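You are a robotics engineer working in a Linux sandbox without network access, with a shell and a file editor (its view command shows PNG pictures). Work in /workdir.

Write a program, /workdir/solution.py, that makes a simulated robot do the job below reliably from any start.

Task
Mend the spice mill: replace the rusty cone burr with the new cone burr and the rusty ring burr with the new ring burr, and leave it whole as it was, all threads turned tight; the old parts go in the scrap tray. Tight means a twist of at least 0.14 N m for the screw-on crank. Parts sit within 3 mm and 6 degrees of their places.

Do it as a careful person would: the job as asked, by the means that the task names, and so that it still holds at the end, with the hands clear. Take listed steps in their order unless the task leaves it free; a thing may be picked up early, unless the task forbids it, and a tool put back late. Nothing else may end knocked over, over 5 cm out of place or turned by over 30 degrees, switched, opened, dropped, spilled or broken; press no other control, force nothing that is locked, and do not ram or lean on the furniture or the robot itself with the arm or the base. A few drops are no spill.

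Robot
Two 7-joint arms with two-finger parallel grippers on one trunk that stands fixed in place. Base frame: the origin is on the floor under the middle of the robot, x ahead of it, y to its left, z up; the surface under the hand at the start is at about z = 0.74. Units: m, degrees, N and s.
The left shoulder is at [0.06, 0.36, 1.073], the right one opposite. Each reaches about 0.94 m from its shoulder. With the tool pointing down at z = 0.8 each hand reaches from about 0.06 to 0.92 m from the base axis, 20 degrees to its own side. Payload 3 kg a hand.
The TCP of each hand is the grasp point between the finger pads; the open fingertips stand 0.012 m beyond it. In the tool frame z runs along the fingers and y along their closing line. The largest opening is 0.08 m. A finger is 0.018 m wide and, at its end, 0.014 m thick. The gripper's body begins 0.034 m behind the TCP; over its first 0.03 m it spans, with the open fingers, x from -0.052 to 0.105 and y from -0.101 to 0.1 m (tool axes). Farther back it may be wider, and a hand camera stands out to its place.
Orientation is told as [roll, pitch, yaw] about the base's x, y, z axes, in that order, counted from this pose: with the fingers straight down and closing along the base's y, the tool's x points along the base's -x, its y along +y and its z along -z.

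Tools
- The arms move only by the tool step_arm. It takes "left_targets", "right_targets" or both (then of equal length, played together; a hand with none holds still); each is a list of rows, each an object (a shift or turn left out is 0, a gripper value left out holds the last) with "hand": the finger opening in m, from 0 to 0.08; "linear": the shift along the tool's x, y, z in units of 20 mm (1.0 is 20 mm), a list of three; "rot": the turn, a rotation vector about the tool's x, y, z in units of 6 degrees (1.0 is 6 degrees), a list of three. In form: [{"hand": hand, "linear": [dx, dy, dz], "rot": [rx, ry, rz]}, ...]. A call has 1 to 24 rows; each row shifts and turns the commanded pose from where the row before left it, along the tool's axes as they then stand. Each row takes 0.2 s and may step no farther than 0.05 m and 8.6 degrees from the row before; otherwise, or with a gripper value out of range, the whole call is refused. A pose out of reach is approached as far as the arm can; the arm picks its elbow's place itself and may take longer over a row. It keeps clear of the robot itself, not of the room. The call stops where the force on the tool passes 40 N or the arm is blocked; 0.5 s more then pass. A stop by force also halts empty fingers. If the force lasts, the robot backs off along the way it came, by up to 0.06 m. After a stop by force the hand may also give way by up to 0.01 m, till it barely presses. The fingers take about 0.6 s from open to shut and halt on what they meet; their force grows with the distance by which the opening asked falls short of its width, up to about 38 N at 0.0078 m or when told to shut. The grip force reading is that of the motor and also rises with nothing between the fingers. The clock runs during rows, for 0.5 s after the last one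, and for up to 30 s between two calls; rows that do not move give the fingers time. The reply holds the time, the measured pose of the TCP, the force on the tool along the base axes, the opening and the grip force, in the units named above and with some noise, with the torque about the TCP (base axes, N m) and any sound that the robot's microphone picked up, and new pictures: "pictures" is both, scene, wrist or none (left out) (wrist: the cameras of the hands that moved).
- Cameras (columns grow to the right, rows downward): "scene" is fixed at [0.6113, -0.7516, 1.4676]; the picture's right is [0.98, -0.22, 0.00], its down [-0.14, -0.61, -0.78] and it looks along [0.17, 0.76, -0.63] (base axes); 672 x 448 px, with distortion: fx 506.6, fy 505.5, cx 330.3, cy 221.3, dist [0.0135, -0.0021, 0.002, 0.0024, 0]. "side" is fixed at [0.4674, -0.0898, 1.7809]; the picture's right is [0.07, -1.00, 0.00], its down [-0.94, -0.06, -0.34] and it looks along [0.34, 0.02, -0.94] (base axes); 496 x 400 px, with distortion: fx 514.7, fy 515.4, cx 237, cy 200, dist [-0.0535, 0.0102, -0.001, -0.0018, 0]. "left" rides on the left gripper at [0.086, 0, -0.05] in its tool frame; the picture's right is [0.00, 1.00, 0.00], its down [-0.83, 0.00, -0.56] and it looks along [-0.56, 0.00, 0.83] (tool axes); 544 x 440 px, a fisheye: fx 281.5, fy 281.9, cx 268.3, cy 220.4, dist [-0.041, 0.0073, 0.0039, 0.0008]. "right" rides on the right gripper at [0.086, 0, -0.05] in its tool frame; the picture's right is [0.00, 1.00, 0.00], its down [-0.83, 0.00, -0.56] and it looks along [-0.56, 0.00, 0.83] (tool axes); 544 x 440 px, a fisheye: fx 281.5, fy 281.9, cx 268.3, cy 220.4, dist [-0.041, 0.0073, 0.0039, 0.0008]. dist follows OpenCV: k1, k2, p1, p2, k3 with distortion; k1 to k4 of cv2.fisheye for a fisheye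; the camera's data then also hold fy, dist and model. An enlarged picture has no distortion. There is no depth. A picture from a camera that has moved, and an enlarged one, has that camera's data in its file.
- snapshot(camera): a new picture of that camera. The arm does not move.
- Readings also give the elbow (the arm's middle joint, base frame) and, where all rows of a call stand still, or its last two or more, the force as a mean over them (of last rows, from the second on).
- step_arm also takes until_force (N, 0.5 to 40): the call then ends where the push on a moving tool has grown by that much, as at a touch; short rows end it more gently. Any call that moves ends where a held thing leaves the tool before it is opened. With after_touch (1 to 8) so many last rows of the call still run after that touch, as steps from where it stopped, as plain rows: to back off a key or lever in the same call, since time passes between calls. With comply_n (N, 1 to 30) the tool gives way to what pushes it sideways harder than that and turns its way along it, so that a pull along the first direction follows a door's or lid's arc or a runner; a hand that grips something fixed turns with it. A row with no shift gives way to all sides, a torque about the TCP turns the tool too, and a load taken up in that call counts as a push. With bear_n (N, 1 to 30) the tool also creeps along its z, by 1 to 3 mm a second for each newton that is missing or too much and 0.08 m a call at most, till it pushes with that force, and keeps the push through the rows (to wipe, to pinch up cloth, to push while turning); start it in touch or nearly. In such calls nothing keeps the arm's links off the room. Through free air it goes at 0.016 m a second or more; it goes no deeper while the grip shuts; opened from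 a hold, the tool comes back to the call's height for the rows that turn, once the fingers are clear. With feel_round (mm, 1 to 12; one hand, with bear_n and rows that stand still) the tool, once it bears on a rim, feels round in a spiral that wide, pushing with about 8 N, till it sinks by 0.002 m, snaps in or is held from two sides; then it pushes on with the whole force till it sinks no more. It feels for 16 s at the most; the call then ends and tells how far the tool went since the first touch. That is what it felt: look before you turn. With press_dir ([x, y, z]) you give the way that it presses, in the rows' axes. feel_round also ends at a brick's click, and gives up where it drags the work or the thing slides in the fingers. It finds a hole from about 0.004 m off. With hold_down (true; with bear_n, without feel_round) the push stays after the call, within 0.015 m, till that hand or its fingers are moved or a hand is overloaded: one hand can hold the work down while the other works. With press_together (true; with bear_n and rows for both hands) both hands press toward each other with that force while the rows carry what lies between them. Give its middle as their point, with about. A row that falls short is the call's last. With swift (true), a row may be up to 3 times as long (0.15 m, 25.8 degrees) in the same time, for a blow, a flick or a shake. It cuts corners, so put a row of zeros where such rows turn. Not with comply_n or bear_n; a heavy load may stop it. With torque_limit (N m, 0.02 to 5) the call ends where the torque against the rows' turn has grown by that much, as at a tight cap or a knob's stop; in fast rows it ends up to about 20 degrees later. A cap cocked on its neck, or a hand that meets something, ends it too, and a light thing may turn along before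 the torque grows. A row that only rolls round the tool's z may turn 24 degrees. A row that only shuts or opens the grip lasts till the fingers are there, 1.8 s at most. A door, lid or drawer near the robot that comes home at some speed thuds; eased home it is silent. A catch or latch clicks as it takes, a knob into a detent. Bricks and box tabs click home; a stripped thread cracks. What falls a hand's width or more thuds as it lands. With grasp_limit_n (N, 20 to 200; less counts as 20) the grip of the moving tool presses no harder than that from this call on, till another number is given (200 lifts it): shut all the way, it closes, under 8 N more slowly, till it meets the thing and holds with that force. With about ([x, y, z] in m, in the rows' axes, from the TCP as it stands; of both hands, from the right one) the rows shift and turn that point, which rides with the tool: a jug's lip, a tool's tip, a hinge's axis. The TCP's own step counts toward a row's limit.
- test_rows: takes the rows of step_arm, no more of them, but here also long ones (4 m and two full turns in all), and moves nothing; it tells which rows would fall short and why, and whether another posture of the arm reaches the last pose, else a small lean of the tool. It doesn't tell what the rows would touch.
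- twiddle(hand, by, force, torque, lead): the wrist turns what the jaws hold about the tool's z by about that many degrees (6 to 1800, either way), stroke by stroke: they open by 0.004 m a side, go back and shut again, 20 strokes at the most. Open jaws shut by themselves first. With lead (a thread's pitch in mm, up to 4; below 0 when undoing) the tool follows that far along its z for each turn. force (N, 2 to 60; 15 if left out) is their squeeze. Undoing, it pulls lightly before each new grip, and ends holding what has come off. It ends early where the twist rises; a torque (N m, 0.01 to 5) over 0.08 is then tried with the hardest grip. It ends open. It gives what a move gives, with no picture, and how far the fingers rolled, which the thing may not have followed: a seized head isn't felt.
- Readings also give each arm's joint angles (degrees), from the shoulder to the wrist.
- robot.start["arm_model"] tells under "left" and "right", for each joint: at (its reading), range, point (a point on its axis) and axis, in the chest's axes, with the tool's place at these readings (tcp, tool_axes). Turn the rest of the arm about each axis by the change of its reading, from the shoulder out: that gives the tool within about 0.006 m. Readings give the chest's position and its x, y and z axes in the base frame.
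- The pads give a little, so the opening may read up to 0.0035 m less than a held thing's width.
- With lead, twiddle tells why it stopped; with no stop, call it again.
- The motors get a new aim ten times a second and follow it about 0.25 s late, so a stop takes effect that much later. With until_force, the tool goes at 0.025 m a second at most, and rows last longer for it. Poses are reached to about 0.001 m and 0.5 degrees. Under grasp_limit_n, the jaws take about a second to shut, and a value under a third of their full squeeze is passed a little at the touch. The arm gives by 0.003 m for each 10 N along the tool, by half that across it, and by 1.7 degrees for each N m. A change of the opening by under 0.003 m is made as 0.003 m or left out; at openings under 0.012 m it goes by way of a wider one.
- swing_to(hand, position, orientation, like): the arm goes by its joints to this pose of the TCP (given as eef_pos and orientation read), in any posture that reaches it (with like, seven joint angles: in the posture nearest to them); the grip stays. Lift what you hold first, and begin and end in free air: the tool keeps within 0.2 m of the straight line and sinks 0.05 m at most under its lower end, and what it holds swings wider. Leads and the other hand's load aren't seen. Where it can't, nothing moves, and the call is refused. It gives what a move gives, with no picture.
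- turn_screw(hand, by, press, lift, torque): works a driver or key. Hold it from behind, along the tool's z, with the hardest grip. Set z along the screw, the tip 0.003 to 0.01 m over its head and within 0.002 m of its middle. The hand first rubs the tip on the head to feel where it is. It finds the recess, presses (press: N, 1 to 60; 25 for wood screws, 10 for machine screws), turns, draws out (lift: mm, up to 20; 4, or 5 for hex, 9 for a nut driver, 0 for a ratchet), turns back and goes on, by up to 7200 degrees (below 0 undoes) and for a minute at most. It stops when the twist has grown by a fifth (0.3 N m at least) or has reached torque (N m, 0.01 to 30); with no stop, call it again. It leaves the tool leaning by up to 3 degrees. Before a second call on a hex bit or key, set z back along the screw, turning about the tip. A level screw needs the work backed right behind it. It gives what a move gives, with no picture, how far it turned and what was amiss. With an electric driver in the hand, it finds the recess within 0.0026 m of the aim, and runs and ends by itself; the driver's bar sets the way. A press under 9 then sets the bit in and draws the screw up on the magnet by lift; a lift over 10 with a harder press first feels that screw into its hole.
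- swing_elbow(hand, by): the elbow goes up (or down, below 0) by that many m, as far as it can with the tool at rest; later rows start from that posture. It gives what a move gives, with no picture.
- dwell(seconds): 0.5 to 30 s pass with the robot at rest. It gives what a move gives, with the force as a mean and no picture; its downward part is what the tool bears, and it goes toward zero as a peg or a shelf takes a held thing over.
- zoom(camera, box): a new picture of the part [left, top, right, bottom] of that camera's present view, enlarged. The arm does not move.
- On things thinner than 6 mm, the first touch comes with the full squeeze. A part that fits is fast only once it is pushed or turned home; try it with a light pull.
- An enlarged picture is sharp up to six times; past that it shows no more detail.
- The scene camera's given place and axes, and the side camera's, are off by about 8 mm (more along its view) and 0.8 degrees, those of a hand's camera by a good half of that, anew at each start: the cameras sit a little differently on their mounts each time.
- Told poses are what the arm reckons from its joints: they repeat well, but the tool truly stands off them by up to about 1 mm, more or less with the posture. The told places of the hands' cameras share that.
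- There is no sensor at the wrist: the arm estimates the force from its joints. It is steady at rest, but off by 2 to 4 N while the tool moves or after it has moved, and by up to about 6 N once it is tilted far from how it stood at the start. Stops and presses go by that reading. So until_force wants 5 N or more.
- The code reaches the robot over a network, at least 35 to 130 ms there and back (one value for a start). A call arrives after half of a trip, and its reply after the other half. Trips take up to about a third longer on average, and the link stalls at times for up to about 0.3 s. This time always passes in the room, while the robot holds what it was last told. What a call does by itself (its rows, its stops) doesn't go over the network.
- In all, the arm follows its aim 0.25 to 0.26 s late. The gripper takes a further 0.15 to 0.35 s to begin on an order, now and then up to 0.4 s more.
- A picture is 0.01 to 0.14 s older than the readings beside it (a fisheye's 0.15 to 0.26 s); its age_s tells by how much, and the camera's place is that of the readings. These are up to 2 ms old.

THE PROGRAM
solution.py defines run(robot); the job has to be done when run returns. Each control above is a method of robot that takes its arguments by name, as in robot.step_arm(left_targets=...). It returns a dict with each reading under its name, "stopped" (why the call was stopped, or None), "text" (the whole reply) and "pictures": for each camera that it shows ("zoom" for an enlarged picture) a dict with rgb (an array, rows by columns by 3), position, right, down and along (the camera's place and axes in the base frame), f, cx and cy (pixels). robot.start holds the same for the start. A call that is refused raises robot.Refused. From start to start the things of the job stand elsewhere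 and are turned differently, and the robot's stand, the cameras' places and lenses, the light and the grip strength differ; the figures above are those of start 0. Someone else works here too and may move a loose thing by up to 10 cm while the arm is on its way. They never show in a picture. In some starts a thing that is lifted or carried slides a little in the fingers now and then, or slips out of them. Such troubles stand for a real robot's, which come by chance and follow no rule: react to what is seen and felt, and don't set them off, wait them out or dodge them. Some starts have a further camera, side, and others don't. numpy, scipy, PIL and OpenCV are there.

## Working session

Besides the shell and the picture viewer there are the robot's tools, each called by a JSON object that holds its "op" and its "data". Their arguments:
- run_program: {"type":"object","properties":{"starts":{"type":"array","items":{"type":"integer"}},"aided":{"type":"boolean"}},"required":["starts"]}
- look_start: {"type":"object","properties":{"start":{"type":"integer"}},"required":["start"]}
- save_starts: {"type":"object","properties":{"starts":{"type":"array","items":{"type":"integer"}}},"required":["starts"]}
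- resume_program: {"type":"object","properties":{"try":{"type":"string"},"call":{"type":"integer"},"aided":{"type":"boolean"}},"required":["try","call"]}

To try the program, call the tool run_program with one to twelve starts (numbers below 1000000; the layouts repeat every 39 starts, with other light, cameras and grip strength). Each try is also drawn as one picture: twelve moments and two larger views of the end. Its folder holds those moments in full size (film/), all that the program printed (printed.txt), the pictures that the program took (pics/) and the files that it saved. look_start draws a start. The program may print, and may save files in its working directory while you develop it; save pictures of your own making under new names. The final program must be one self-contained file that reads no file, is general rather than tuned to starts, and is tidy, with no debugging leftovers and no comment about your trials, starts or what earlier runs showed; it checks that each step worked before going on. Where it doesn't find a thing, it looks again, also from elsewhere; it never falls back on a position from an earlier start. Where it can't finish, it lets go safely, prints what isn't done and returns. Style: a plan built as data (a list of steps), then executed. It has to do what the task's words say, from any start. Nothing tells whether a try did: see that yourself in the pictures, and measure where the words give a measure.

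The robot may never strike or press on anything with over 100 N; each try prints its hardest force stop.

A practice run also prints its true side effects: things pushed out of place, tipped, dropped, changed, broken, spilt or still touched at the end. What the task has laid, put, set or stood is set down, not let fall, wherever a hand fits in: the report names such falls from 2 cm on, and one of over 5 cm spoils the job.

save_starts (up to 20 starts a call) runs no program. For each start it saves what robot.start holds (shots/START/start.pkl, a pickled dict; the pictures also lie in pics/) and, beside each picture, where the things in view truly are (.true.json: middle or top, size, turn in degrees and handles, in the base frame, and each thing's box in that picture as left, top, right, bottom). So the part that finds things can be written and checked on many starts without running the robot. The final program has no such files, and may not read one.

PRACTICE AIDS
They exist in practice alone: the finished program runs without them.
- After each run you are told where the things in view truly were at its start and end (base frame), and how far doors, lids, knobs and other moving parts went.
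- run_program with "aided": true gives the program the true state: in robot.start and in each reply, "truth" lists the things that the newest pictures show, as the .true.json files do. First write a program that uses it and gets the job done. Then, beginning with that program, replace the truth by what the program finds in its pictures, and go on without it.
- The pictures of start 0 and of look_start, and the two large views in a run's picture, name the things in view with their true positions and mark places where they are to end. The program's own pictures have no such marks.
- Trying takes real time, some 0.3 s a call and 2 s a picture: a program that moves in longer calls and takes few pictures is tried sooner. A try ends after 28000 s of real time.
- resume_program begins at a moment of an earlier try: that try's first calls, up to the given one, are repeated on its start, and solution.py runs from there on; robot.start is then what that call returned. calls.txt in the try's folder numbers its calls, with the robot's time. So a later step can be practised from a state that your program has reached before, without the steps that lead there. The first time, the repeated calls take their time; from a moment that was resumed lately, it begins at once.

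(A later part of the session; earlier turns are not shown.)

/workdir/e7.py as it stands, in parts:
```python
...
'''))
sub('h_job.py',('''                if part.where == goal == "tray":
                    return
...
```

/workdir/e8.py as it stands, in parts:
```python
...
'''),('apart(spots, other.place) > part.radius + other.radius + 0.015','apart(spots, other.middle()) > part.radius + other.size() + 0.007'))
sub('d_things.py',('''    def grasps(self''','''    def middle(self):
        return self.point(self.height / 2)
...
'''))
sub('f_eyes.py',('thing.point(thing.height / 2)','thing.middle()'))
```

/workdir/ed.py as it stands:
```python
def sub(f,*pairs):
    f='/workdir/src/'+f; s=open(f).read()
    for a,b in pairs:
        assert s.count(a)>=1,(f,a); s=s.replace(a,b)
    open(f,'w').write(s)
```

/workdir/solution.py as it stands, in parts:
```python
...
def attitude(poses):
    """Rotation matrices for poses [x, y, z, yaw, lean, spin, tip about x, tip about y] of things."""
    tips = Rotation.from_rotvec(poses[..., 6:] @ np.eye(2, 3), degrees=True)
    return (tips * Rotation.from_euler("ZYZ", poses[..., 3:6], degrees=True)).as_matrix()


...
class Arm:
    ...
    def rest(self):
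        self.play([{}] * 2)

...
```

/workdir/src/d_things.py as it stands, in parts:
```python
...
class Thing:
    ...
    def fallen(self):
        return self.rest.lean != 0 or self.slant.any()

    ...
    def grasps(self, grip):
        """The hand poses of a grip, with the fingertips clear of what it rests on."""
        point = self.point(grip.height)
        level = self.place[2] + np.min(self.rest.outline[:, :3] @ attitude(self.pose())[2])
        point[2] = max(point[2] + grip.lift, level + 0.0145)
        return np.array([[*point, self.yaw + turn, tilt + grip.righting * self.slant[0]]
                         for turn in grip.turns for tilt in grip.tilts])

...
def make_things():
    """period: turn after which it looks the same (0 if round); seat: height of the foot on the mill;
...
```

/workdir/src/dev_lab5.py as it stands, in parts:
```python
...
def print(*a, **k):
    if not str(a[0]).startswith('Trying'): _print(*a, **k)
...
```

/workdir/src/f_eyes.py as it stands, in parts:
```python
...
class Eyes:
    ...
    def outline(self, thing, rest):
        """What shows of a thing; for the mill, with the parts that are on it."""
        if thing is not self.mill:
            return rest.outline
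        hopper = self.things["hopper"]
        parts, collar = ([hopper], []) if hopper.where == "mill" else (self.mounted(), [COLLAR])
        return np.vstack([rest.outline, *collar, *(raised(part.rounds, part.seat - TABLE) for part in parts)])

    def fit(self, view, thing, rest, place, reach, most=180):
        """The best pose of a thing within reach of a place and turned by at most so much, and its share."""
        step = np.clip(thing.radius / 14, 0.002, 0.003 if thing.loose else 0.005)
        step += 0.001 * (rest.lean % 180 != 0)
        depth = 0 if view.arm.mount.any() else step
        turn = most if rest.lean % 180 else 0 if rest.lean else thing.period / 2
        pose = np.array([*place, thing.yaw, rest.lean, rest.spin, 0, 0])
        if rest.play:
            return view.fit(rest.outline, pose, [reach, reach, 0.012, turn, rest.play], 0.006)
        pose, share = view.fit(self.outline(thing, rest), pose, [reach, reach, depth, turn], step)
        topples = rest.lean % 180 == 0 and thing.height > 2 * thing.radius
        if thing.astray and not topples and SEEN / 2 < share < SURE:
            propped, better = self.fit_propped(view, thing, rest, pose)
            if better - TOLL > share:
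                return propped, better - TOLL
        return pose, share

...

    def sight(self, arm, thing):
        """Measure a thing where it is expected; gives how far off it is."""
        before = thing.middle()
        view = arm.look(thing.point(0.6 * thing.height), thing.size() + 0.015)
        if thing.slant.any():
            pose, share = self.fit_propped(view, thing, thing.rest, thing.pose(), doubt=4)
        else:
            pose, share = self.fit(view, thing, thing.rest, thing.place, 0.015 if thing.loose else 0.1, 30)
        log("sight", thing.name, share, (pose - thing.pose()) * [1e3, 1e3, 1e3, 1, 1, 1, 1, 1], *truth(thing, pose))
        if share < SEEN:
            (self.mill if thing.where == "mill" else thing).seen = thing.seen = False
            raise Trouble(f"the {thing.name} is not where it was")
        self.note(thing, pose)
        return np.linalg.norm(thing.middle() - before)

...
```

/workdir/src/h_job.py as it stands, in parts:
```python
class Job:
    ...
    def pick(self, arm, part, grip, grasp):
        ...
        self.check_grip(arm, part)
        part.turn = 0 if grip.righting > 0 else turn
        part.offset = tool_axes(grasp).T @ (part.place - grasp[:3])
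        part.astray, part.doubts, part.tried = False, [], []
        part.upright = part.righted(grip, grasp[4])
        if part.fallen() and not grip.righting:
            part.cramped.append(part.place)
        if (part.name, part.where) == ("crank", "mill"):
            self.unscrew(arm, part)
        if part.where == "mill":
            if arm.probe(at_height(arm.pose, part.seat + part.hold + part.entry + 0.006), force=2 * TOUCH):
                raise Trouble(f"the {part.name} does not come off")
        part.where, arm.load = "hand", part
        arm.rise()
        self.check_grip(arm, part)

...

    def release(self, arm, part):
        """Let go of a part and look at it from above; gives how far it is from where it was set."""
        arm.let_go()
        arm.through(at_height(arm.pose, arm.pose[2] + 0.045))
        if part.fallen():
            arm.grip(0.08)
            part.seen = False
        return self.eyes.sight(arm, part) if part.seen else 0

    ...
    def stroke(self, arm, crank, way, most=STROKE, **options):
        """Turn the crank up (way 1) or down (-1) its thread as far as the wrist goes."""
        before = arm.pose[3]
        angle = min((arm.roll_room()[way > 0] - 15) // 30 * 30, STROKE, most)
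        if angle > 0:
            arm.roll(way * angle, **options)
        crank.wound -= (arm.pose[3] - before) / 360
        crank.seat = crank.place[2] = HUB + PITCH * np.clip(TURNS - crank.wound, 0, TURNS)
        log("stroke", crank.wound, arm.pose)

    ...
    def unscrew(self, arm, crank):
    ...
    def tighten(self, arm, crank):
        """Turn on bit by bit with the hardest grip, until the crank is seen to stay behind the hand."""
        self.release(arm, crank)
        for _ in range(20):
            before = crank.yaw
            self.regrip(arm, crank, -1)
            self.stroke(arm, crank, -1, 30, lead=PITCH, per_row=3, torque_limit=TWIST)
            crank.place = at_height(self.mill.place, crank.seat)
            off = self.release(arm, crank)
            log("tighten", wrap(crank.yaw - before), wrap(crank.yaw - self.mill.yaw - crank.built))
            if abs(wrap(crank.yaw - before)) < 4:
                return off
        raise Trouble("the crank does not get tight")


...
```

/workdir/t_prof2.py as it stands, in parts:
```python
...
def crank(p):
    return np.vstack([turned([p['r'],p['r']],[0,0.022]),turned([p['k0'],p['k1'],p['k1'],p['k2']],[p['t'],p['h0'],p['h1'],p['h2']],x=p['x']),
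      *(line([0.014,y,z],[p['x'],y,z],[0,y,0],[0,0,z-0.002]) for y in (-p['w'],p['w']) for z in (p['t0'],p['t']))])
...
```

View /workdir/runs/064_start53/film.png

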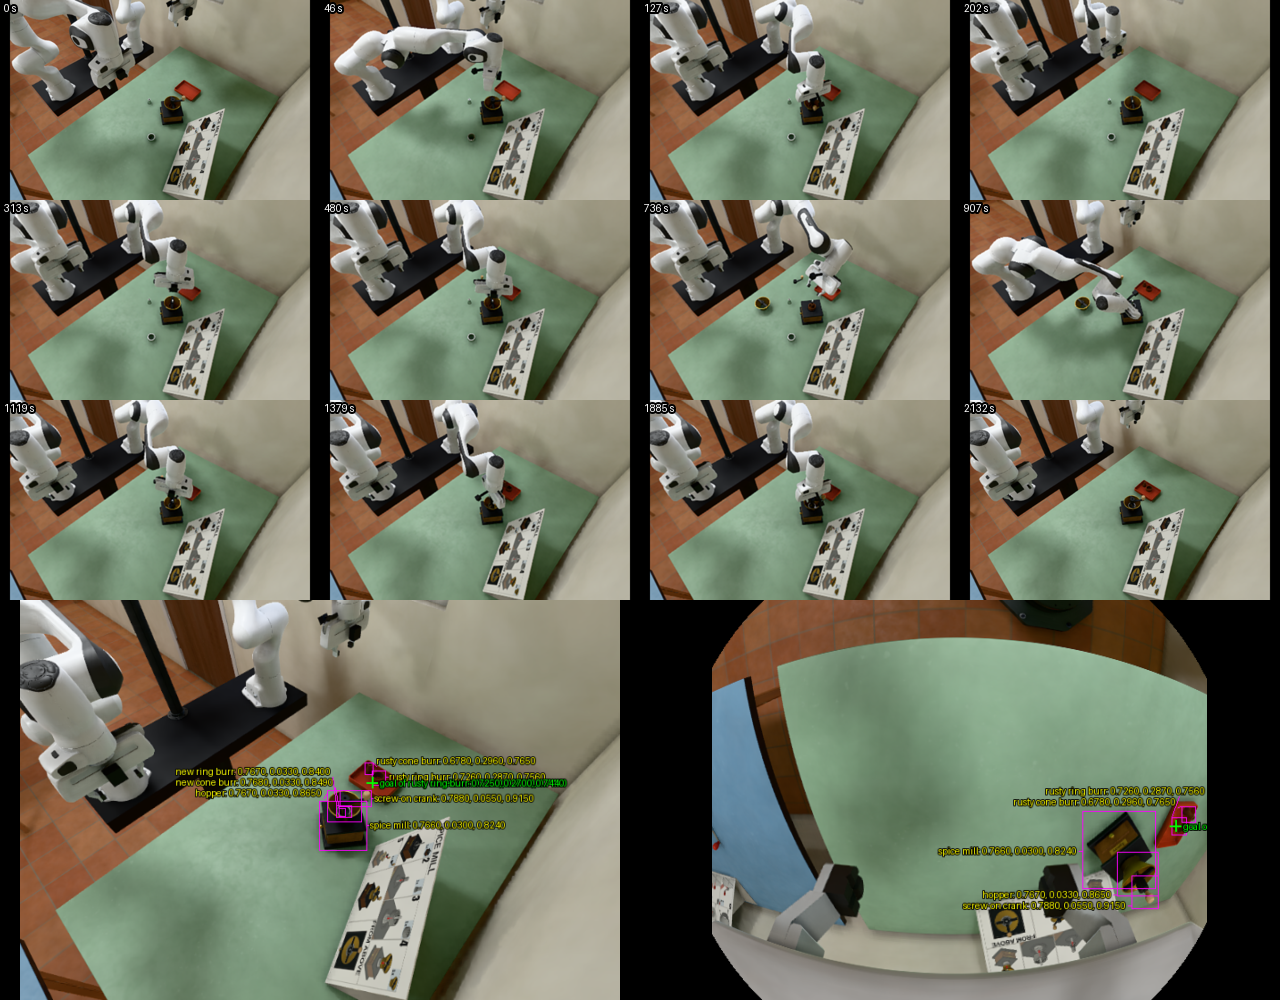

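```bash
cd /workdir && for d in runs/064_* runs/063_*; do echo $d $(stat -c %y $d/film.png | cut -c12-19) $(stat -c %y $d/solution.py | cut -c12-19); done; uptime; sed 's/  */ /g; s/\[ /[/g; s/ \]/]/g' runs/064_start53/log.txt | grep -v "\] \(red\|rim\|calibrate\|pull\|find \)" | cut -c1-150 | awk '{t=substr($1,2)+0} (t>=75 && t<=220) || (t>=1000 && t<=1400)' | grep -v "inhand" | head -110; echo; grep "transfer hopper\|TROUBLE" runs/041_start53/log.txt | cut -c1-120; cat runs/064_start53/calls.txt | sed -n 150,160p
```

```text
runs/064_start30 00:00:00 03:52:37
runs/064_start31 00:00:00 03:52:37
runs/064_start35 00:00:00 03:52:52
runs/064_start38 00:00:00 03:52:37
runs/064_start53 00:00:00 03:52:52
runs/064_start89 00:00:00 03:52:37
runs/063_start30 00:00:00 03:46:44
 05:29:17 up 1 day,  9:58,  0 users,  load average: 0.00, 0.00, 0.00
[77 #58] sight mill 0.6 [-0.931 0.672 0. -0.374 0. 0. 0. 0.]
[83 #62] sight crank 0.53 [0.305 -0.156 0. -0.031 0. 0. 0. 0.]
[93 #70] stroke 5.75 [0.771 0.03 0.914 64.7 0.2]
[106 #77] stroke 5.0 [0.771 0.032 0.916 65.1 -0.2]
[118 #83] stroke 4.25 [0.771 0.032 0.917 65.4 0.2]
[130 #89] stroke 3.5 [0.771 0.032 0.918 65.8 -0.3]
[142 #96] stroke 2.75 [0.771 0.032 0.918 65.7 -0.3]
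[155 #103] stroke 2.0 [0.771 0.032 0.919 65.7 -0.5]
[168 #110] stroke 1.25 [0.771 0.032 0.92 66.2 -0.2]
[180 #117] stroke 0.49 [0.772 0.033 0.921 66.4 -0.2]
[194 #125] stroke -0.26 [0.771 0.033 0.922 67.2 0.1]
[198 #128] put crank table [0.485 0.175 0.758 0. 0.]
[213 #138] touch 1.39
[216 #141] sight crank 0.68 [1.06 0.555 0. -0.638 0. 0. 0. 0.]
[216 #141] settled 1.2 0
[218 #142] transfer hopper left [0.77 0.032 0.903 -40.498 0.] 0 1.0 table
[1014 #707] touch -0.65
[1016 #710] sight hopper 0.71 [-0.399 0.775 0. -13.399 0. 0. 0. 0.]
[1016 #710] settled 0.87 -13.08
[1022 #714] transfer hopper left [0.769 0.033 0.903 -53.499 0.] 0 1.0 mill
[1025 #717] sight mill 0.64 [-0.436 0.747 0. 0.351 0. 0. 0. 0.]
[1031 #721] sight hopper 0.63 [-0.056 0.295 0. 0.077 0. 0. 0. 0.]
[1039 #727] TROUBLE the hopper is not in the left hand
[1043 #730] transfer hopper left [0.769 0.033 0.903 -53.421 0.] 0 1.0 mill
[1046 #733] sight mill 0.62 [0.609 -0.084 0. 0.178 0. 0. 0. 0.]
[1051 #737] sight hopper 0.65 [-0.305 0. 0. 1.197 0. 0. 0. 0.]
[1059 #743] TROUBLE the hopper does not come off
[1063 #746] transfer hopper left [0.769 0.033 0.903 -52.225 0.] 0 1.0 mill
[1066 #749] sight mill 0.66 [-0.177 -1.015 0. -0.55 0. 0. 0. 0.]
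[1071 #752] sight hopper 0.66 [0. 0.093 0. -14.521 0. 0. 0. 0.]
[1083 #762] TROUBLE the hopper does not come off
[1088 #765] transfer hopper left [0.769 0.032 0.903 -66.746 0.] 0 1.0 mill
[1091 #768] sight mill 0.61 [0.149 0.259 0. 0.07 0. 0. 0. 0.]
[1097 #772] sight hopper 0.63 [0. 0.399 0. 0.174 0. 0. 0. 0.]
[1107 #780] TROUBLE the hopper does not come off
[1111 #783] transfer hopper left [0.769 0.032 0.903 -66.572 0.] 0 1.0 mill
[1114 #786] sight mill 0.64 [-0.525 -0.436 0. -0.181 0. 0. 0. 0.]
[1120 #790] sight hopper 0.65 [0. 0.084 0. 0.765 0. 0. 0. 0.]
[1132 #800] TROUBLE the hopper does not come off
[1137 #803] transfer hopper left [0.769 0.031 0.903 -65.807 0.] 0 1.0 mill
[1140 #806] sight mill 0.67 [-0.084 -0.436 0. -0.098 0. 0. 0. 0.]
[1144 #809] sight hopper 0.66 [0.056 0.499 0. -14.215 0. 0. 0. 0.]
[1155 #817] TROUBLE the hopper is not in the left hand
[1159 #820] transfer hopper left [0.769 0.031 0.903 -80.022 0.] 0 1.0 mill
[1162 #823] sight mill 0.65 [0.609 1.219 0. 0.373 0. 0. 0. 0.]
[1168 #827] sight hopper 0.64 [0. 0.24 0. 0.065 0. 0. 0. 0.]
[1180 #837] TROUBLE the hopper does not come off
[1184 #840] transfer hopper left [0.769 0.032 0.903 -79.957 0.] 0 1.0 mill
[1187 #843] sight mill 0.64 [-0.969 -0.295 0. -0.571 0. 0. 0. 0.]
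[1190 #845] sight hopper 0.71 [0.084 0.315 0. 14.065 0. 0. 0. 0.]
[1202 #853] put hopper mill [0.769 0.032 0.889 -40.849 0.]
[1204 #855] sight mill 0.48 [0.212 0. 0. 0.309 0. 0. 0. 0.]
[1214 #861] touch -0.51
[1217 #864] sight hopper 0.67 [-0.343 0.592 0. 1.232 0. 0. 0. 0.]
[1217 #864] settled 0.68 0.87
[1219 #865] transfer crank left [0.486 0.176 0.758 -0.738 0.] 0 1.0 mill
[1225 #868] sight crank 0.65 [0.295 0. 0. 0.268 0. 0. 0. 0.]
[1228 #871] sight crank 0.65 [0.24 -0.415 0. -0.04 0. 0. 0. 0.]
[1238 #876] put crank mill [0.769 0.032 0.921 -25.588 0.]
[1242 #878] sight mill 0.66 [0.389 -0.932 0. 0.15 0. 0. 0. 0.]
[1253 #887] touch 0.77
[1256 #888] stroke 0.5 [0.769 0.031 0.921 -205.7 -0.2]
[1268 #895] stroke 1.25 [0.77 0.031 0.919 -205.5 -0.1]
[1283 #903] stroke 2.0 [0.77 0.031 0.919 -206.5 0.1]
[1293 #908] stroke 2.75 [0.77 0.031 0.918 -207. 0.]
[1304 #913] stroke 3.5 [0.77 0.031 0.916 -208. 0.1]
[1317 #920] stroke 4.25 [0.77 0.031 0.916 -208.4 0.1]
[1330 #926] stroke 5.01 [0.77 0.031 0.915 -208.7 0.1]
[1343 #933] stroke 5.76 [0.77 0.031 0.914 -208.9 0.1]
[1354 #940] stroke 5.9 [0.769 0.031 0.914 8.8 0.2]
[1357 #943] sight crank 0.54 [0. 0.785 0. 33.864 0. 0. 0. 0.]
[1368 #950] stroke 5.98 [0.77 0.031 0.914 39.3 0.]
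[1371 #953] sight crank 0.4 [0.14 0.581 0. -29.212 0. 0. 0. 0.]
[1371 #953] tighten -29.21 4.59
[1381 #960] stroke 6.0 [0.77 0.031 0.914 61.2 0.1]
[1384 #963] sight crank 0.44 [-0.056 0.508 0. -116.932 0. 0. 0. 0.]
[1384 #963] tighten -116.93 -112.34
[1389 #967] stroke 6.0 [0.77 0.032 0.914 60.9 0.1]
[1392 #970] sight crank 0.45 [-0.177 0.572 0. 0.176 0. 0. 0. 0.]
[1392 #970] tighten 0.18 -112.17
[1392 #970] settled 0.6 0
[1394 #971] transfer crank left [0.769 0.031 0.914 42.395 0.] 0 1.0 table
[1397 #974] sight mill 0.58 [-0.94 0.727 0. 0.692 0. 0. 0. 0.]

[211 #151] transfer hopper left [  0.77    0.032   0.889 -40.223   0.   ] 0 1 table
[453 #306] transfer hopper left [ 0.485 -0.14   0.795  0.223  0.   ] 0 1 mill
150 207.9 s step_arm
151 209.0 s step_arm
152 210.2 s step_arm
153 212.3 s step_arm
154 213.2 s step_arm
155 214.8 s step_arm
156 216.1 s step_arm
157 216.2 s zoom
158 218.4 s step_arm
159 218.8 s test_rows
160 221.7 s step_arm
```

```bash
cd /workdir && ls runs/064_start53/pics | wc -l; ls runs/064_start53/pics | head -3; ls runs/064_start53/pics | grep -E "^0?(9[4-7][0-9]|14[5-9]|15[0-9]|18[0-9])_" | head -20; ls runs/064_start53/film; grep -l "does not come off" runs/*/printed.txt | xargs grep -c "does not come off"
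```

```text
388
000_left.json
000_left.png
000_right.json
186_zoom.json
186_zoom.png
943_zoom.json
943_zoom.png
947_zoom.json
947_zoom.png
965_zoom.json
965_zoom.png
967_zoom.json
967_zoom.png
978_zoom.json
978_zoom.png
979_zoom.json
979_zoom.png
00_0s.png
01_46s.png
02_127s.png
03_202s.png
04_313s.png
05_480s.png
06_736s.png
07_907s.png
08_1119s.png
09_1379s.png
10_1885s.png
11_2132s.png
runs/020_start0/printed.txt:1
runs/020_start3/printed.txt:1
runs/030_start39/printed.txt:2
runs/042_start93/printed.txt:1
runs/045_start22/printed.txt:1
runs/045_start29/printed.txt:1
runs/064_start53/printed.txt:19
```

```bash
cd /workdir && for d in runs/064_* runs/044_start78 runs/042_start79; do echo $d $(grep -m1 "transfer hopper" $d/log.txt | sed 's/  */ /g' | cut -c1-80) "|" $(grep -m1 "inhand hopper" $d/log.txt | sed 's/  */ /g' | cut -c1-70); done; grep -n "level" final_v3.py final_v4.py | head; grep -B3 "does not reach" runs/064_start53/log.txt | sed 's/  */ /g' | cut -c1-150; grep -h -B4 "TROUBLE" runs/064_start31/log.txt runs/064_start89/log.txt | grep "transfer\|put\|TROUBLE" | sed 's/  */ /g' | cut -c1-100; grep -n "zoom" runs/064_start53/calls.txt | awk '$2>1355 && $2<1395'; ls runs/064_start53/pics | grep "^10[0-4].*png"
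```

```text
runs/064_start30 [218 #138] transfer hopper right [ 0.765 -0.084 0.903 26.189 0. ] 0 1.0 table | [241 #153] inhand hopper 0.6 [ 0.078 0.115 -14. ] -0.21 w 0.02
runs/064_start31 [222 #129] transfer hopper left [ 0.447 -0.046 0.903 -31.1 0. ] 0 1.0 table | [251 #147] inhand hopper 0.61 [ -0.688 0.303 -13.733] -0.22 w 0.02
runs/064_start35 [224 #142] transfer hopper right [ 0.48 -0.168 0.903 96.096 0. ] 0 1.0 table | [247 #155] inhand hopper 0.49 [ -1.23 0.052 -14.556] 0.55 w 0.02
runs/064_start38 [238 #147] transfer hopper right [ 0.482 -0.083 0.903 116.002 0. ] 0 1.0 table | [266 #163] inhand hopper 0.6 [ -0.36 0.726 -14.391] -0.15 w 0.02
runs/064_start53 [218 #142] transfer hopper left [ 0.77 0.032 0.903 -40.498 0. ] 0 1.0 table | [712 #513] inhand hopper 0.62 [ 0.221 0.679 -13.518] 0.09 w 0.02
runs/064_start89 [222 #144] transfer hopper right [ 0.535 0.025 0.903 40.797 0. ] 0 1.0 table | [841 #506] inhand hopper 0.58 [ 0.337 0.148 -14.616] 0.17 w 0.02
runs/044_start78 [230 #140] transfer hopper right [ 0.794 -0.104 0.903 92.27 0. ] 0 1.0 table | [257 #156] inhand hopper 0.58 [ 0.412 -0.557 -14.281] -0.36 w 0.02
runs/042_start79 [235 #154] transfer hopper right [ 0.572 -0.042 0.889 97.48 0. ] 0 1.0 table | [263 #170] inhand hopper 0.51 [-0.538 0.454 -0.093] -0.37 w 0.02
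final_v3.py:530:        level = self.place[2] + np.min(self.rest.outline[:, :3] @ attitude(self.pose())[2])
final_v3.py:531:        point[2] = max(point[2] + grip.lift, level + 0.0145)
final_v4.py:536:        level = self.place[2] + np.min(self.rest.outline[:, :3] @ attitude(self.pose())[2])
final_v4.py:537:        point[2] = max(point[2] + grip.lift, level + 0.0145)
[1394 #971] transfer crank left [ 0.769 0.031 0.914 42.395 0. ] 0 1.0 table
[1397 #974] sight mill 0.58 [-0.94 0.727 0. 0.692 0. 0. 0. 0. ]
[1401 #976] sight crank 0.43 [ 1.015 -0.093 0. 110.422 0. 0. 0. 0. ]
[1407 #979] TROUBLE the left hand does not reach its place
--
[1778 #1212] transfer crank left [ 0.768 0.032 0.914 43.057 0. ] 0 1.0 table
[1782 #1215] sight mill 0.56 [-0.233 0.084 0. 0.431 0. 0. 0. 0. ]
[1787 #1219] sight crank 0.42 [ 0.988 -0.305 0. 110.286 0. 0. 0. 0. ]
[1792 #1222] TROUBLE the left hand does not reach its place
[246 #145] put hopper table [ 0.52 0.105 0.795 -120. 0. ]
[253 #148] TROUBLE the left arm was stopped: stopped in row 5 (left hand): the held thing left the t
[627 #341] put hopper mill [ 0.446 -0.046 0.889 -31.318 0. ]
[631 #342] TROUBLE the left arm was stopped: stopped in row 15 (left hand): the held thing left the 
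[243 #158] put hopper table [ 0.66 -0.245 0.795 -0. 0. ]
[245 #159] TROUBLE the right arm was stopped: stopped in row 8 (right hand): the held thing left the
[467 #286] transfer new cone right [ 0.58 -0.12 0.777 -100. 45. ] 0 1.0 mill
[487 #299] TROUBLE the right arm was stopped: stopped in row 6 (right hand): the held thing left the
[531 #327] put new cone table [ 0.485 -0.14 0.777 -60. 50. ]
[542 #330] TROUBLE the right arm was stopped: stopped in row 9 (right hand): the held thing left the
[597 #364] put new cone table [ 0.415 -0.105 0.777 20. 25. ]
[600 #365] TROUBLE the right arm was stopped: stopped in row 8 (right hand): the held thing left the
1007:1007 1357.3 s zoom
1017:1017 1371.1 s zoom
1027:1027 1384.0 s zoom
1034:1034 1392.2 s zoom
1004_zoom.png
1005_zoom.png
1009_zoom.png
```

```bash
cd /workdir && python3 - <<'E'
from ed import sub
sub('d_things.py',("np.min(self.rest.outline[:, :3] @ attitude(self.pose())[2])","np.min(self.rest.outline[:, :3] @ attitude(self.pose())[2], initial=0)"))
sub('f_eyes.py',
("0 if rest.lean else thing.period / 2","0 if rest.lean else min(most, thing.period / 2)"),
('''    def sight(self, arm, thing):
        """Measure a thing where it is expected; gives how far off it is."""
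''','''    def sight(self, arm, thing, most=180):
        """Measure a thing where it is expected, and turned by at most so much; gives how far off it is."""
'''),
("""            pose, share = self.fit(view, thing, thing.rest, thing.place, 0.015 if thing.loose else 0.1, 30)
""","""            reach = 0.015 if thing.loose else 0.1
            pose, share = self.fit(view, thing, thing.rest, thing.place, reach, 30 if thing.fallen() else most)
"""))
sub('h_job.py',
("""            self.unscrew(arm, part)
""","""            self.unscrew(arm, part)
            part.turn = arm.pose[3] - part.yaw
"""),
("    def release(self, arm, part):","    def release(self, arm, part, most=180):"),
("return self.eyes.sight(arm, part) if part.seen else 0","return self.eyes.sight(arm, part, most) if part.seen else 0"),
("""        crank.wound -= (arm.pose[3] - before) / 360
""","""        crank.yaw += arm.pose[3] - before
        crank.wound -= (arm.pose[3] - before) / 360
"""),
("""        self.release(arm, crank)
        for _""","""        self.release(arm, crank, 45)
        for _"""),
("off = self.release(arm, crank)","off = self.release(arm, crank, 45)"))
E
python3 mkfinal.py && cp solution.py final_v5.py && diff final_v4.py final_v5.py; python3 - <<'E'
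import sys; sys.path.insert(0,'/workdir')
import numpy as np, importlib
for m in ('final_v4','final_v5'):
    S=importlib.import_module(m); T=S.make_things(); out=[]
    for n,t in T.items():
        if not t.loose: continue
        for r in t.rests+t.hangs:
            t.rest=r; t.place=np.array([0.5,0,S.TABLE+r.rise]); t.yaw=0
            out+= [(n,r.lean,i,round(float(t.grasps(g)[0,2]),4)) for i,g in enumerate(r.grips)]
    if m=='final_v4': old=out
print([(a,b[3]) for a,b in zip(old,out) if a!=b])
E
grep -n "def fit" -A28 src/c_view.py | head -60; ls runs | sed 's/.*start//' | sort -nu | tr '\n' ' '; ls shots | sort -n | tr '\n' ' '
```

```text
1426 lines
28a29
>     ("true_up", "crank"),
536c537
<         level = self.place[2] + np.min(self.rest.outline[:, :3] @ attitude(self.pose())[2])
---
>         level = self.place[2] + np.min(self.rest.outline[:, :3] @ attitude(self.pose())[2], initial=0)
763c764
<         turn = most if rest.lean % 180 else 0 if rest.lean else thing.period / 2
---
>         turn = most if rest.lean % 180 else 0 if rest.lean else min(most, thing.period / 2)
810,811c811,812
<     def sight(self, arm, thing):
<         """Measure a thing where it is expected; gives how far off it is."""
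---
>     def sight(self, arm, thing, most=180):
>         """Measure a thing where it is expected, and turned by at most so much; gives how far off it is."""
817c818,819
<             pose, share = self.fit(view, thing, thing.rest, thing.place, 0.015 if thing.loose else 0.1, 30)
---
>             reach = 0.015 if thing.loose else 0.1
>             pose, share = self.fit(view, thing, thing.rest, thing.place, reach, 30 if thing.fallen() else most)
1208a1211,1224
>     def true_up(self, name):
>         """Screw a part on afresh if it has come tight at another angle than it had at first."""
>         part = self.things[name]
>         for _ in range(2):
>             if abs(self.askew(part)) > 6:
>                 self.move(name, "table")
>                 self.move(name, "mill")
>         if abs(self.askew(part)) > 6:
>             print(f"The {name} is tight, but {abs(self.askew(part)):.0f} degrees from where it stood.")
> 
>     def askew(self, part):
>         """How far a mounted part is turned from the way it first sat on the mill."""
>         return wrap(part.yaw - self.mill.yaw - part.built, part.period)
> 
1261a1278
>             part.turn = arm.pose[3] - part.yaw
1294c1311
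<         askew = wrap(part.yaw - self.mill.yaw - part.built, 180) if part.name == "hopper" else 0
---
>         askew = self.askew(part) if part.name == "hopper" else 0
1298c1315
<     def release(self, arm, part):
---
>     def release(self, arm, part, most=180):
1305c1322
<         return self.eyes.sight(arm, part) if part.seen else 0
---
>         return self.eyes.sight(arm, part, most) if part.seen else 0
1316,1317c1333,1336
<         arm.probe(at_height(target, rest - (0.005 if goal == "mill" else 0.012)), 0.003)
<         if goal == "mill" and arm.pose[2] > rest + 0.002:
---
>         for retries in range(2 if (part.name, goal) == ("crank", "mill") else 0, -1, -1):
>             arm.probe(at_height(target, rest - (0.005 if goal == "mill" else 0.012)), 0.003)
>             if goal != "mill" or arm.pose[2] < rest + 0.002:
>                 break
1318a1338,1340
>             if retries:     # the thread starts true only if the crank comes straight down on it
>                 target[:2] = arm.pose[:2]
>                 arm.through(at_height(target, rest + part.entry + 0.006))
1328a1351
>         crank.yaw += arm.pose[3] - before
1379c1402
<         self.release(arm, crank)
---
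>         self.release(arm, crank, 45)
1385c1408
<             off = self.release(arm, crank)
---
>             off = self.release(arm, crank, 45)
[(('hopper', 0, 0, 0.809), 0.795), (('hopper', 0, 1, 0.809), 0.795), (('hopper', 0, 2, 0.809), 0.795)]
100:    def fit(self, outline, pose, spans, step, moves=np.eye(8), doubt=0.0):
101-        """The pose near a given one that matches best, and its share.
102-
103-        It is sought within spans along the moves; a metre's departure costs doubt of the share."""
104-        degrees = np.degrees(1 / np.linalg.norm(outline[:, :3], axis=1).max())
105-        spans, units = np.pad(spans, (0, 8 - len(spans))), np.repeat([1, degrees], [3, 5])
106-        moves, counts = (moves * units[:, None])[spans > 0], np.round(spans / units / step)[spans > 0]
107-
108-        def rate(offsets):
109-            shares = self.match(outline, pose + offsets @ moves, max(0.6 * step, 0.0003))
110-            return shares - doubt * np.linalg.norm(offsets, axis=1)
111-
112-        offsets = step * grid(*[np.arange(-count, count + 1) for count in counts])
113-        shares, peaks = rate(offsets), []
114-        while len(peaks) < 6 and shares.max() > -1:
115-            peaks.append(offsets[shares.argmax()])
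116-            shares[np.abs(offsets - peaks[-1]).max(1) < 1.5 * step] = -1
117-        totals = np.zeros(len(peaks))
118-        while step > 0.0001:
119-            step *= 0.6
120-            offsets = np.array(peaks)[:, None] + step * grid(*[[0, -1, 1]] * len(moves))
121-            shares = rate(np.vstack(offsets)).reshape(len(peaks), -1)
122-            peaks = offsets[np.arange(len(peaks)), shares.argmax(1)]
123-            totals += shares.max(1)
124-        return pose + peaks[totals.argmax()] @ moves, shares[totals.argmax()].max()
125-
126-    def redness(self, points):
127-        """How much redder than green the picture is at the points, as a rule."""
128-        red, green, _ = self.sample(self.colour, self.project(points)[None])[0].T
0 1 2 3 4 5 6 7 8 9 10 11 12 13 14 15 16 17 18 19 20 21 22 23 24 25 26 27 28 29 30 31 32 33 34 35 36 37 38 39 40 41 42 43 44 45 46 47 48 49 50 51 52 53 54 55 56 57 58 78 79 80 81 82 83 84 85 86 87 88 89 90 91 92 93 94 95 96 97 107 117 118 119 120 0 1 2 3 4 5 6 7 8 9 10 11 12 13 14 15 16 17 18 19 29 30 31 35 38 43 46 
```

{"op": "run_program", "data": {"starts": [59,61,64,68,69,70,72,123,128,131,133,160]}}

```text
start 59: the program ran to its end; ended at 689 s after 468 calls; force stops 0; side effects: none; picture: runs/065_start59/film.png
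truly, at the start (base frame, m): spice mill middle [0.521, -0.04, 0.824], turned -164.0 degrees; new cone burr middle [0.657, -0.074, 0.761], turned -167.0 degrees; new ring burr middle [0.518, -0.213, 0.752], turned -123.0 degrees; hopper middle [0.522, -0.043, 0.865], turned -164.0 degrees; screw-on crank middle [0.531, -0.072, 0.915], turned -164.0 degrees; rusty cone burr middle [0.522, -0.043, 0.849], turned -164.0 degrees; rusty ring burr middle [0.522, -0.043, 0.84], turned -164.0 degrees; scrap top [0.575, 0.27, 0.744], turned -90.0 degrees
truly, at the end (base frame, m): spice mill middle [0.522, -0.04, 0.824], turned -164.0 degrees; new cone burr middle [0.523, -0.043, 0.849], turned -167.0 degrees; new ring burr middle [0.522, -0.043, 0.84], turned -123.0 degrees; hopper middle [0.523, -0.043, 0.865], turned -164.0 degrees; screw-on crank middle [0.53, -0.072, 0.915], turned -166.0 degrees; rusty cone burr middle [0.624, 0.297, 0.765], turned -132.0 degrees; rusty ring burr middle [0.576, 0.252, 0.756], turned 113.0 degrees; scrap top [0.575, 0.27, 0.744], turned -90.0 degrees; scrap tray middle [0.575, 0.27, 0.752], turned -90.0 degrees
The mill is mended.

start 61: the program ran to its end; ended at 679 s after 475 calls; force stops 0; side effects: none; picture: runs/065_start61/film.png
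truly, at the start (base frame, m): spice mill middle [0.598, -0.018, 0.824], turned -57.0 degrees; new cone burr middle [0.741, -0.058, 0.761], turned 70.0 degrees; new ring burr middle [0.695, -0.237, 0.752], turned 51.0 degrees; hopper middle [0.6, -0.017, 0.865], turned -57.0 degrees; screw-on crank middle [0.626, 0.0, 0.915], turned -57.0 degrees; rusty cone burr middle [0.6, -0.017, 0.849], turned -57.0 degrees; rusty ring burr middle [0.6, -0.017, 0.84], turned -57.0 degrees; scrap top [0.625, 0.22, 0.744], turned -90.0 degrees; scrap tray middle [0.625, 0.22, 0.752], turned -90.0 degrees
truly, at the end (base frame, m): spice mill middle [0.598, -0.018, 0.824], turned -57.0 degrees; new cone burr middle [0.6, -0.017, 0.849], turned 70.0 degrees; new ring burr middle [0.6, -0.017, 0.84], turned 52.0 degrees; hopper middle [0.6, -0.017, 0.865], turned -58.0 degrees; screw-on crank middle [0.626, -0.001, 0.915], turned -60.0 degrees; rusty cone burr middle [0.575, 0.195, 0.765], turned -176.0 degrees; rusty ring burr middle [0.625, 0.236, 0.756], turned 3.0 degrees; scrap top [0.625, 0.22, 0.744], turned -90.0 degrees; scrap tray middle [0.625, 0.22, 0.752], turned -90.0 degrees
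The mill is mended.

start 64: the program ran to its end; ended at 682 s after 462 calls; force stops 0; side effects: none; picture: runs/065_start64/film.png
truly, at the start (base frame, m): spice mill middle [0.67, -0.102, 0.824], turned -84.0 degrees; new cone burr middle [0.557, -0.231, 0.761], turned 123.0 degrees; new ring burr middle [0.675, -0.232, 0.752], turned 82.0 degrees; hopper middle [0.673, -0.102, 0.865], turned -84.0 degrees; screw-on crank middle [0.703, -0.098, 0.915], turned -84.0 degrees; rusty cone burr middle [0.673, -0.102, 0.849], turned -84.0 degrees; rusty ring burr middle [0.673, -0.102, 0.84], turned -84.0 degrees; scrap top [0.725, 0.22, 0.744], turned -90.0 degrees; scrap tray middle [0.725, 0.22, 0.752], turned -90.0 degrees
truly, at the end (base frame, m): spice mill middle [0.67, -0.102, 0.824], turned -84.0 degrees; new cone burr middle [0.673, -0.101, 0.849], turned 123.0 degrees; new ring burr middle [0.673, -0.101, 0.84], turned 82.0 degrees; hopper middle [0.673, -0.101, 0.865], turned -84.0 degrees; screw-on crank middle [0.703, -0.099, 0.915], turned -85.0 degrees; rusty cone burr middle [0.677, 0.194, 0.765], turned 76.0 degrees; rusty ring burr middle [0.724, 0.238, 0.756], turned -64.0 degrees; scrap top [0.725, 0.22, 0.744], turned -90.0 degrees
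The mill is mended.

start 68: the program ran to its end; ended at 780 s after 534 calls; force stops 0; side effects: none; picture: runs/065_start68/film.png
truly, at the start (base frame, m): spice mill middle [0.616, -0.169, 0.824], turned -88.0 degrees; new cone burr middle [0.787, -0.155, 0.761], turned 88.0 degrees; new ring burr middle [0.695, -0.356, 0.752], turned 51.0 degrees; hopper middle [0.619, -0.169, 0.865], turned -88.0 degrees; screw-on crank middle [0.649, -0.168, 0.915], turned -88.0 degrees; rusty cone burr middle [0.619, -0.169, 0.849], turned -88.0 degrees; rusty ring burr middle [0.619, -0.169, 0.84], turned -88.0 degrees; scrap top [0.725, 0.22, 0.744], turned -90.0 degrees; scrap tray middle [0.725, 0.22, 0.752], turned -90.0 degrees
truly, at the end (base frame, m): spice mill middle [0.616, -0.169, 0.824], turned -88.0 degrees; new cone burr middle [0.618, -0.168, 0.849], turned 84.0 degrees; new ring burr middle [0.618, -0.168, 0.84], turned 51.0 degrees; hopper middle [0.618, -0.168, 0.865], turned -88.0 degrees; screw-on crank middle [0.649, -0.168, 0.915], turned -89.0 degrees; rusty cone burr middle [0.677, 0.194, 0.765], turned 83.0 degrees; rusty ring burr middle [0.726, 0.236, 0.756], turned -68.0 degrees; scrap top [0.725, 0.22, 0.744], turned -90.0 degrees
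Trying again: the left arm was stopped: stopped in row 15 (left hand): the held thing left the tool; the commanded pose is now the measured one.
Trying again: the crank sits askew in the hand.
The mill is mended.

start 69: the program ran to its end; ended at 758 s after 508 calls; force stops 0; side effects: none; picture: runs/065_start69/film.png
truly, at the start (base frame, m): spice mill middle [0.764, -0.082, 0.824], turned -153.0 degrees; new cone burr middle [0.592, -0.18, 0.761], turned 157.0 degrees; new ring burr middle [0.738, -0.248, 0.752], turned 117.0 degrees; hopper middle [0.765, -0.084, 0.865], turned -153.0 degrees; screw-on crank middle [0.779, -0.111, 0.915], turned -153.0 degrees; rusty cone burr middle [0.765, -0.084, 0.849], turned -153.0 degrees; rusty ring burr middle [0.765, -0.084, 0.84], turned -153.0 degrees; scrap top [0.725, 0.17, 0.744], turned -90.0 degrees
truly, at the end (base frame, m): spice mill middle [0.764, -0.082, 0.824], turned -153.0 degrees; new cone burr middle [0.766, -0.084, 0.849], turned 90.0 degrees; new ring burr middle [0.766, -0.085, 0.84], turned 101.0 degrees; hopper middle [0.766, -0.084, 0.865], turned -152.0 degrees; screw-on crank middle [0.778, -0.112, 0.915], turned -154.0 degrees; rusty cone burr middle [0.678, 0.144, 0.765], turned -27.0 degrees; rusty ring burr middle [0.725, 0.186, 0.756], turned -159.0 degrees; scrap top [0.725, 0.17, 0.744], turned -90.0 degrees
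Trying again: the left arm was stopped: stopped in row 9 (left hand): the held thing left the tool; the commanded pose is now the measured one.
Trying again: the left arm was stopped: stopped in row 5 (left hand): the held thing left the tool; the commanded pose is now the measured one.
The mill is mended.

start 70: the program ran to its end; ended at 700 s after 475 calls; force stops 0; side effects: none; picture: runs/065_start70/film.png
truly, at the start (base frame, m): spice mill middle [0.445, -0.048, 0.824], turned -31.0 degrees; new cone burr middle [0.664, -0.11, 0.761], turned 13.0 degrees; new ring burr middle [0.652, -0.229, 0.752], turned 72.0 degrees; hopper middle [0.446, -0.045, 0.865], turned -31.0 degrees; screw-on crank middle [0.462, -0.019, 0.915], turned -31.0 degrees; rusty cone burr middle [0.446, -0.045, 0.849], turned -31.0 degrees; rusty ring burr middle [0.446, -0.045, 0.84], turned -31.0 degrees; scrap top [0.575, 0.27, 0.744], turned -90.0 degrees; scrap tray middle [0.575, 0.27, 0.752], turned -90.0 degrees
truly, at the end (base frame, m): spice mill middle [0.444, -0.048, 0.824], turned -31.0 degrees; new cone burr middle [0.446, -0.046, 0.849], turned 23.0 degrees; new ring burr middle [0.446, -0.046, 0.84], turned 71.0 degrees; hopper middle [0.446, -0.047, 0.865], turned -31.0 degrees; screw-on crank middle [0.462, -0.02, 0.915], turned -32.0 degrees; rusty cone burr middle [0.623, 0.244, 0.765], turned -51.0 degrees; rusty ring burr middle [0.575, 0.287, 0.756], turned -111.0 degrees; scrap top [0.575, 0.27, 0.744], turned -90.0 degrees; scrap tray middle [0.575, 0.27, 0.752], turned -90.0 degrees
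Trying again: the new ring is not where it was.
The mill is mended.

start 72: the program ran to its end; ended at 691 s after 468 calls; force stops 0; side effects: none; picture: runs/065_start72/film.png
truly, at the start (base frame, m): spice mill middle [0.428, -0.066, 0.824], turned -64.0 degrees; new cone burr middle [0.616, -0.229, 0.761], turned -149.0 degrees; new ring burr middle [0.778, -0.154, 0.752], turned -71.0 degrees; hopper middle [0.431, -0.065, 0.865], turned -64.0 degrees; screw-on crank middle [0.458, -0.052, 0.915], turned -64.0 degrees; rusty cone burr middle [0.431, -0.065, 0.849], turned -64.0 degrees; rusty ring burr middle [0.431, -0.065, 0.84], turned -64.0 degrees; scrap top [0.575, 0.17, 0.744], turned -90.0 degrees; scrap tray middle [0.575, 0.17, 0.752], turned -90.0 degrees
truly, at the end (base frame, m): spice mill middle [0.429, -0.066, 0.824], turned -64.0 degrees; new cone burr middle [0.432, -0.065, 0.849], turned -148.0 degrees; new ring burr middle [0.432, -0.065, 0.84], turned -31.0 degrees; hopper middle [0.432, -0.065, 0.865], turned -65.0 degrees; screw-on crank middle [0.459, -0.052, 0.915], turned -66.0 degrees; rusty cone burr middle [0.625, 0.142, 0.765], turned -107.0 degrees; rusty ring burr middle [0.576, 0.188, 0.756], turned 18.0 degrees; scrap top [0.575, 0.17, 0.744], turned -90.0 degrees; scrap tray middle [0.575, 0.17, 0.752], turned -90.0 degrees
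The mill is mended.

start 123: the program ran to its end; ended at 922 s after 548 calls; force stops 0; side effects: none; picture: runs/065_start123/film.png
truly, at the start (base frame, m): spice mill middle [0.726, -0.084, 0.824], turned -84.0 degrees; new cone burr middle [0.597, -0.132, 0.761], turned 43.0 degrees; new ring burr middle [0.606, -0.23, 0.752], turned -78.0 degrees; hopper middle [0.729, -0.083, 0.865], turned -84.0 degrees; screw-on crank middle [0.759, -0.08, 0.915], turned -84.0 degrees; rusty cone burr middle [0.729, -0.083, 0.849], turned -84.0 degrees; rusty ring burr middle [0.729, -0.083, 0.84], turned -84.0 degrees; scrap top [0.725, 0.17, 0.744], turned -90.0 degrees; scrap tray middle [0.725, 0.17, 0.752], turned -90.0 degrees
truly, at the end (base frame, m): spice mill middle [0.726, -0.083, 0.824], turned -84.0 degrees; new cone burr middle [0.729, -0.083, 0.849], turned 53.0 degrees; new ring burr middle [0.729, -0.083, 0.84], turned -78.0 degrees; hopper middle [0.729, -0.083, 0.865], turned -84.0 degrees; screw-on crank middle [0.759, -0.082, 0.915], turned -88.0 degrees; rusty cone burr middle [0.677, 0.143, 0.765], turned 47.0 degrees; rusty ring burr middle [0.724, 0.187, 0.756], turned -88.0 degrees; scrap top [0.725, 0.17, 0.744], turned -90.0 degrees
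Trying again: the right arm was stopped: stopped in row 5 (right hand): the held thing left the tool; the commanded pose is now the measured one.
The mill is mended.

start 128: the program ran to its end; ended at 886 s after 576 calls; force stops 0; side effects: none; picture: runs/065_start128/film.png
truly, at the start (base frame, m): spice mill middle [0.532, 0.027, 0.824], turned -138.0 degrees; new cone burr middle [0.579, -0.119, 0.761], turned -67.0 degrees; new ring burr middle [0.478, -0.266, 0.752], turned 7.0 degrees; hopper middle [0.534, 0.025, 0.865], turned -138.0 degrees; screw-on crank middle [0.555, 0.002, 0.915], turned -138.0 degrees; rusty cone burr middle [0.534, 0.025, 0.849], turned -138.0 degrees; rusty ring burr middle [0.534, 0.025, 0.84], turned -138.0 degrees; scrap top [0.575, 0.27, 0.744], turned -90.0 degrees; scrap tray middle [0.575, 0.27, 0.752], turned -90.0 degrees
truly, at the end (base frame, m): spice mill middle [0.532, 0.027, 0.824], turned -138.0 degrees; new cone burr middle [0.534, 0.025, 0.849], turned -67.0 degrees; new ring burr middle [0.534, 0.025, 0.84], turned 7.0 degrees; hopper middle [0.533, 0.025, 0.865], turned 41.0 degrees; screw-on crank middle [0.554, 0.002, 0.915], turned -140.0 degrees; rusty cone burr middle [0.624, 0.242, 0.765], turned -179.0 degrees; rusty ring burr middle [0.576, 0.289, 0.756], turned -58.0 degrees; scrap top [0.575, 0.27, 0.744], turned -90.0 degrees; scrap tray middle [0.575, 0.27, 0.752], turned -90.0 degrees
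Trying again: the right arm was stopped: stopped in row 11 (right hand): the held thing left the tool; the commanded pose is now the measured one.
Trying again: the right arm was stopped: stopped in row 4 (right hand): the held thing left the tool; the commanded pose is now the measured one.
The mill is mended.

start 131: the program ran to its end; ended at 764 s after 528 calls; force stops 0; side effects: none; picture: runs/065_start131/film.png
truly, at the start (base frame, m): spice mill middle [0.769, 0.029, 0.824], turned -41.0 degrees; new cone burr middle [0.593, 0.006, 0.761], turned 124.0 degrees; new ring burr middle [0.789, -0.175, 0.752], turned 25.0 degrees; hopper middle [0.771, 0.031, 0.865], turned -41.0 degrees; screw-on crank middle [0.791, 0.055, 0.915], turned -41.0 degrees; rusty cone burr middle [0.771, 0.031, 0.849], turned -41.0 degrees; rusty ring burr middle [0.771, 0.031, 0.84], turned -41.0 degrees; scrap top [0.725, 0.27, 0.744], turned -90.0 degrees; scrap tray middle [0.725, 0.27, 0.752], turned -90.0 degrees
truly, at the end (base frame, m): spice mill middle [0.769, 0.029, 0.824], turned -41.0 degrees; new cone burr middle [0.771, 0.032, 0.849], turned 85.0 degrees; new ring burr middle [0.771, 0.032, 0.84], turned 24.0 degrees; hopper middle [0.771, 0.032, 0.865], turned -41.0 degrees; screw-on crank middle [0.792, 0.054, 0.915], turned -43.0 degrees; rusty cone burr middle [0.677, 0.296, 0.765], turned 57.0 degrees; rusty ring burr middle [0.725, 0.288, 0.756], turned -41.0 degrees; scrap top [0.726, 0.27, 0.744], turned -90.0 degrees
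Trying again: the rusty cone does not come off.
Trying again: the right arm was stopped: stopped in row 8 (right hand): the held thing left the tool; the commanded pose is now the measured one.
Trying again: the right arm was stopped: stopped in row 11 (right hand): the held thing left the tool; the commanded pose is now the measured one.
Trying again: the new ring is not where it was.
The mill is mended.

start 133: the program ran to its end; ended at 661 s after 446 calls; force stops 0; side effects: none; picture: runs/065_start133/film.png
truly, at the start (base frame, m): spice mill middle [0.511, -0.013, 0.824], turned -40.0 degrees; new cone burr middle [0.65, -0.063, 0.761], turned -1.0 degrees; new ring burr middle [0.59, -0.23, 0.752], turned -141.0 degrees; hopper middle [0.513, -0.011, 0.865], turned -40.0 degrees; screw-on crank middle [0.533, 0.012, 0.915], turned -40.0 degrees; rusty cone burr middle [0.513, -0.011, 0.849], turned -40.0 degrees; rusty ring burr middle [0.513, -0.011, 0.84], turned -40.0 degrees; scrap top [0.625, 0.22, 0.744], turned -90.0 degrees; scrap tray middle [0.625, 0.22, 0.752], turned -90.0 degrees
truly, at the end (base frame, m): spice mill middle [0.511, -0.013, 0.824], turned -40.0 degrees; new cone burr middle [0.513, -0.01, 0.849], turned -2.0 degrees; new ring burr middle [0.513, -0.01, 0.84], turned -141.0 degrees; hopper middle [0.513, -0.01, 0.865], turned -40.0 degrees; screw-on crank middle [0.533, 0.012, 0.915], turned -42.0 degrees; rusty cone burr middle [0.674, 0.195, 0.765], turned -99.0 degrees; rusty ring burr middle [0.625, 0.237, 0.756], turned 43.0 degrees; scrap top [0.625, 0.22, 0.744], turned -90.0 degrees; scrap tray middle [0.625, 0.22, 0.752], turned -90.0 degrees
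The mill is mended.

start 160: the program ran to its end; ended at 733 s after 485 calls; force stops 0; side effects: none; picture: runs/065_start160/film.png
truly, at the start (base frame, m): spice mill middle [0.65, 0.034, 0.824], turned -108.0 degrees; new cone burr middle [0.73, -0.144, 0.761], turned 123.0 degrees; new ring burr middle [0.766, -0.256, 0.752], turned 110.0 degrees; hopper middle [0.653, 0.033, 0.865], turned -108.0 degrees; screw-on crank middle [0.682, 0.024, 0.915], turned -108.0 degrees; rusty cone burr middle [0.653, 0.033, 0.849], turned -108.0 degrees; rusty ring burr middle [0.653, 0.033, 0.84], turned -108.0 degrees; scrap top [0.725, 0.27, 0.744], turned -90.0 degrees; scrap tray middle [0.725, 0.27, 0.752], turned -90.0 degrees
truly, at the end (base frame, m): spice mill middle [0.65, 0.034, 0.824], turned -108.0 degrees; new cone burr middle [0.653, 0.032, 0.849], turned 124.0 degrees; new ring burr middle [0.653, 0.032, 0.84], turned 109.0 degrees; hopper middle [0.653, 0.032, 0.865], turned -108.0 degrees; screw-on crank middle [0.682, 0.022, 0.915], turned -110.0 degrees; rusty cone burr middle [0.678, 0.297, 0.765], turned 21.0 degrees; rusty ring burr middle [0.726, 0.287, 0.756], turned -58.0 degrees; scrap top [0.726, 0.27, 0.744], turned -90.0 degrees
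The mill is mended.
```

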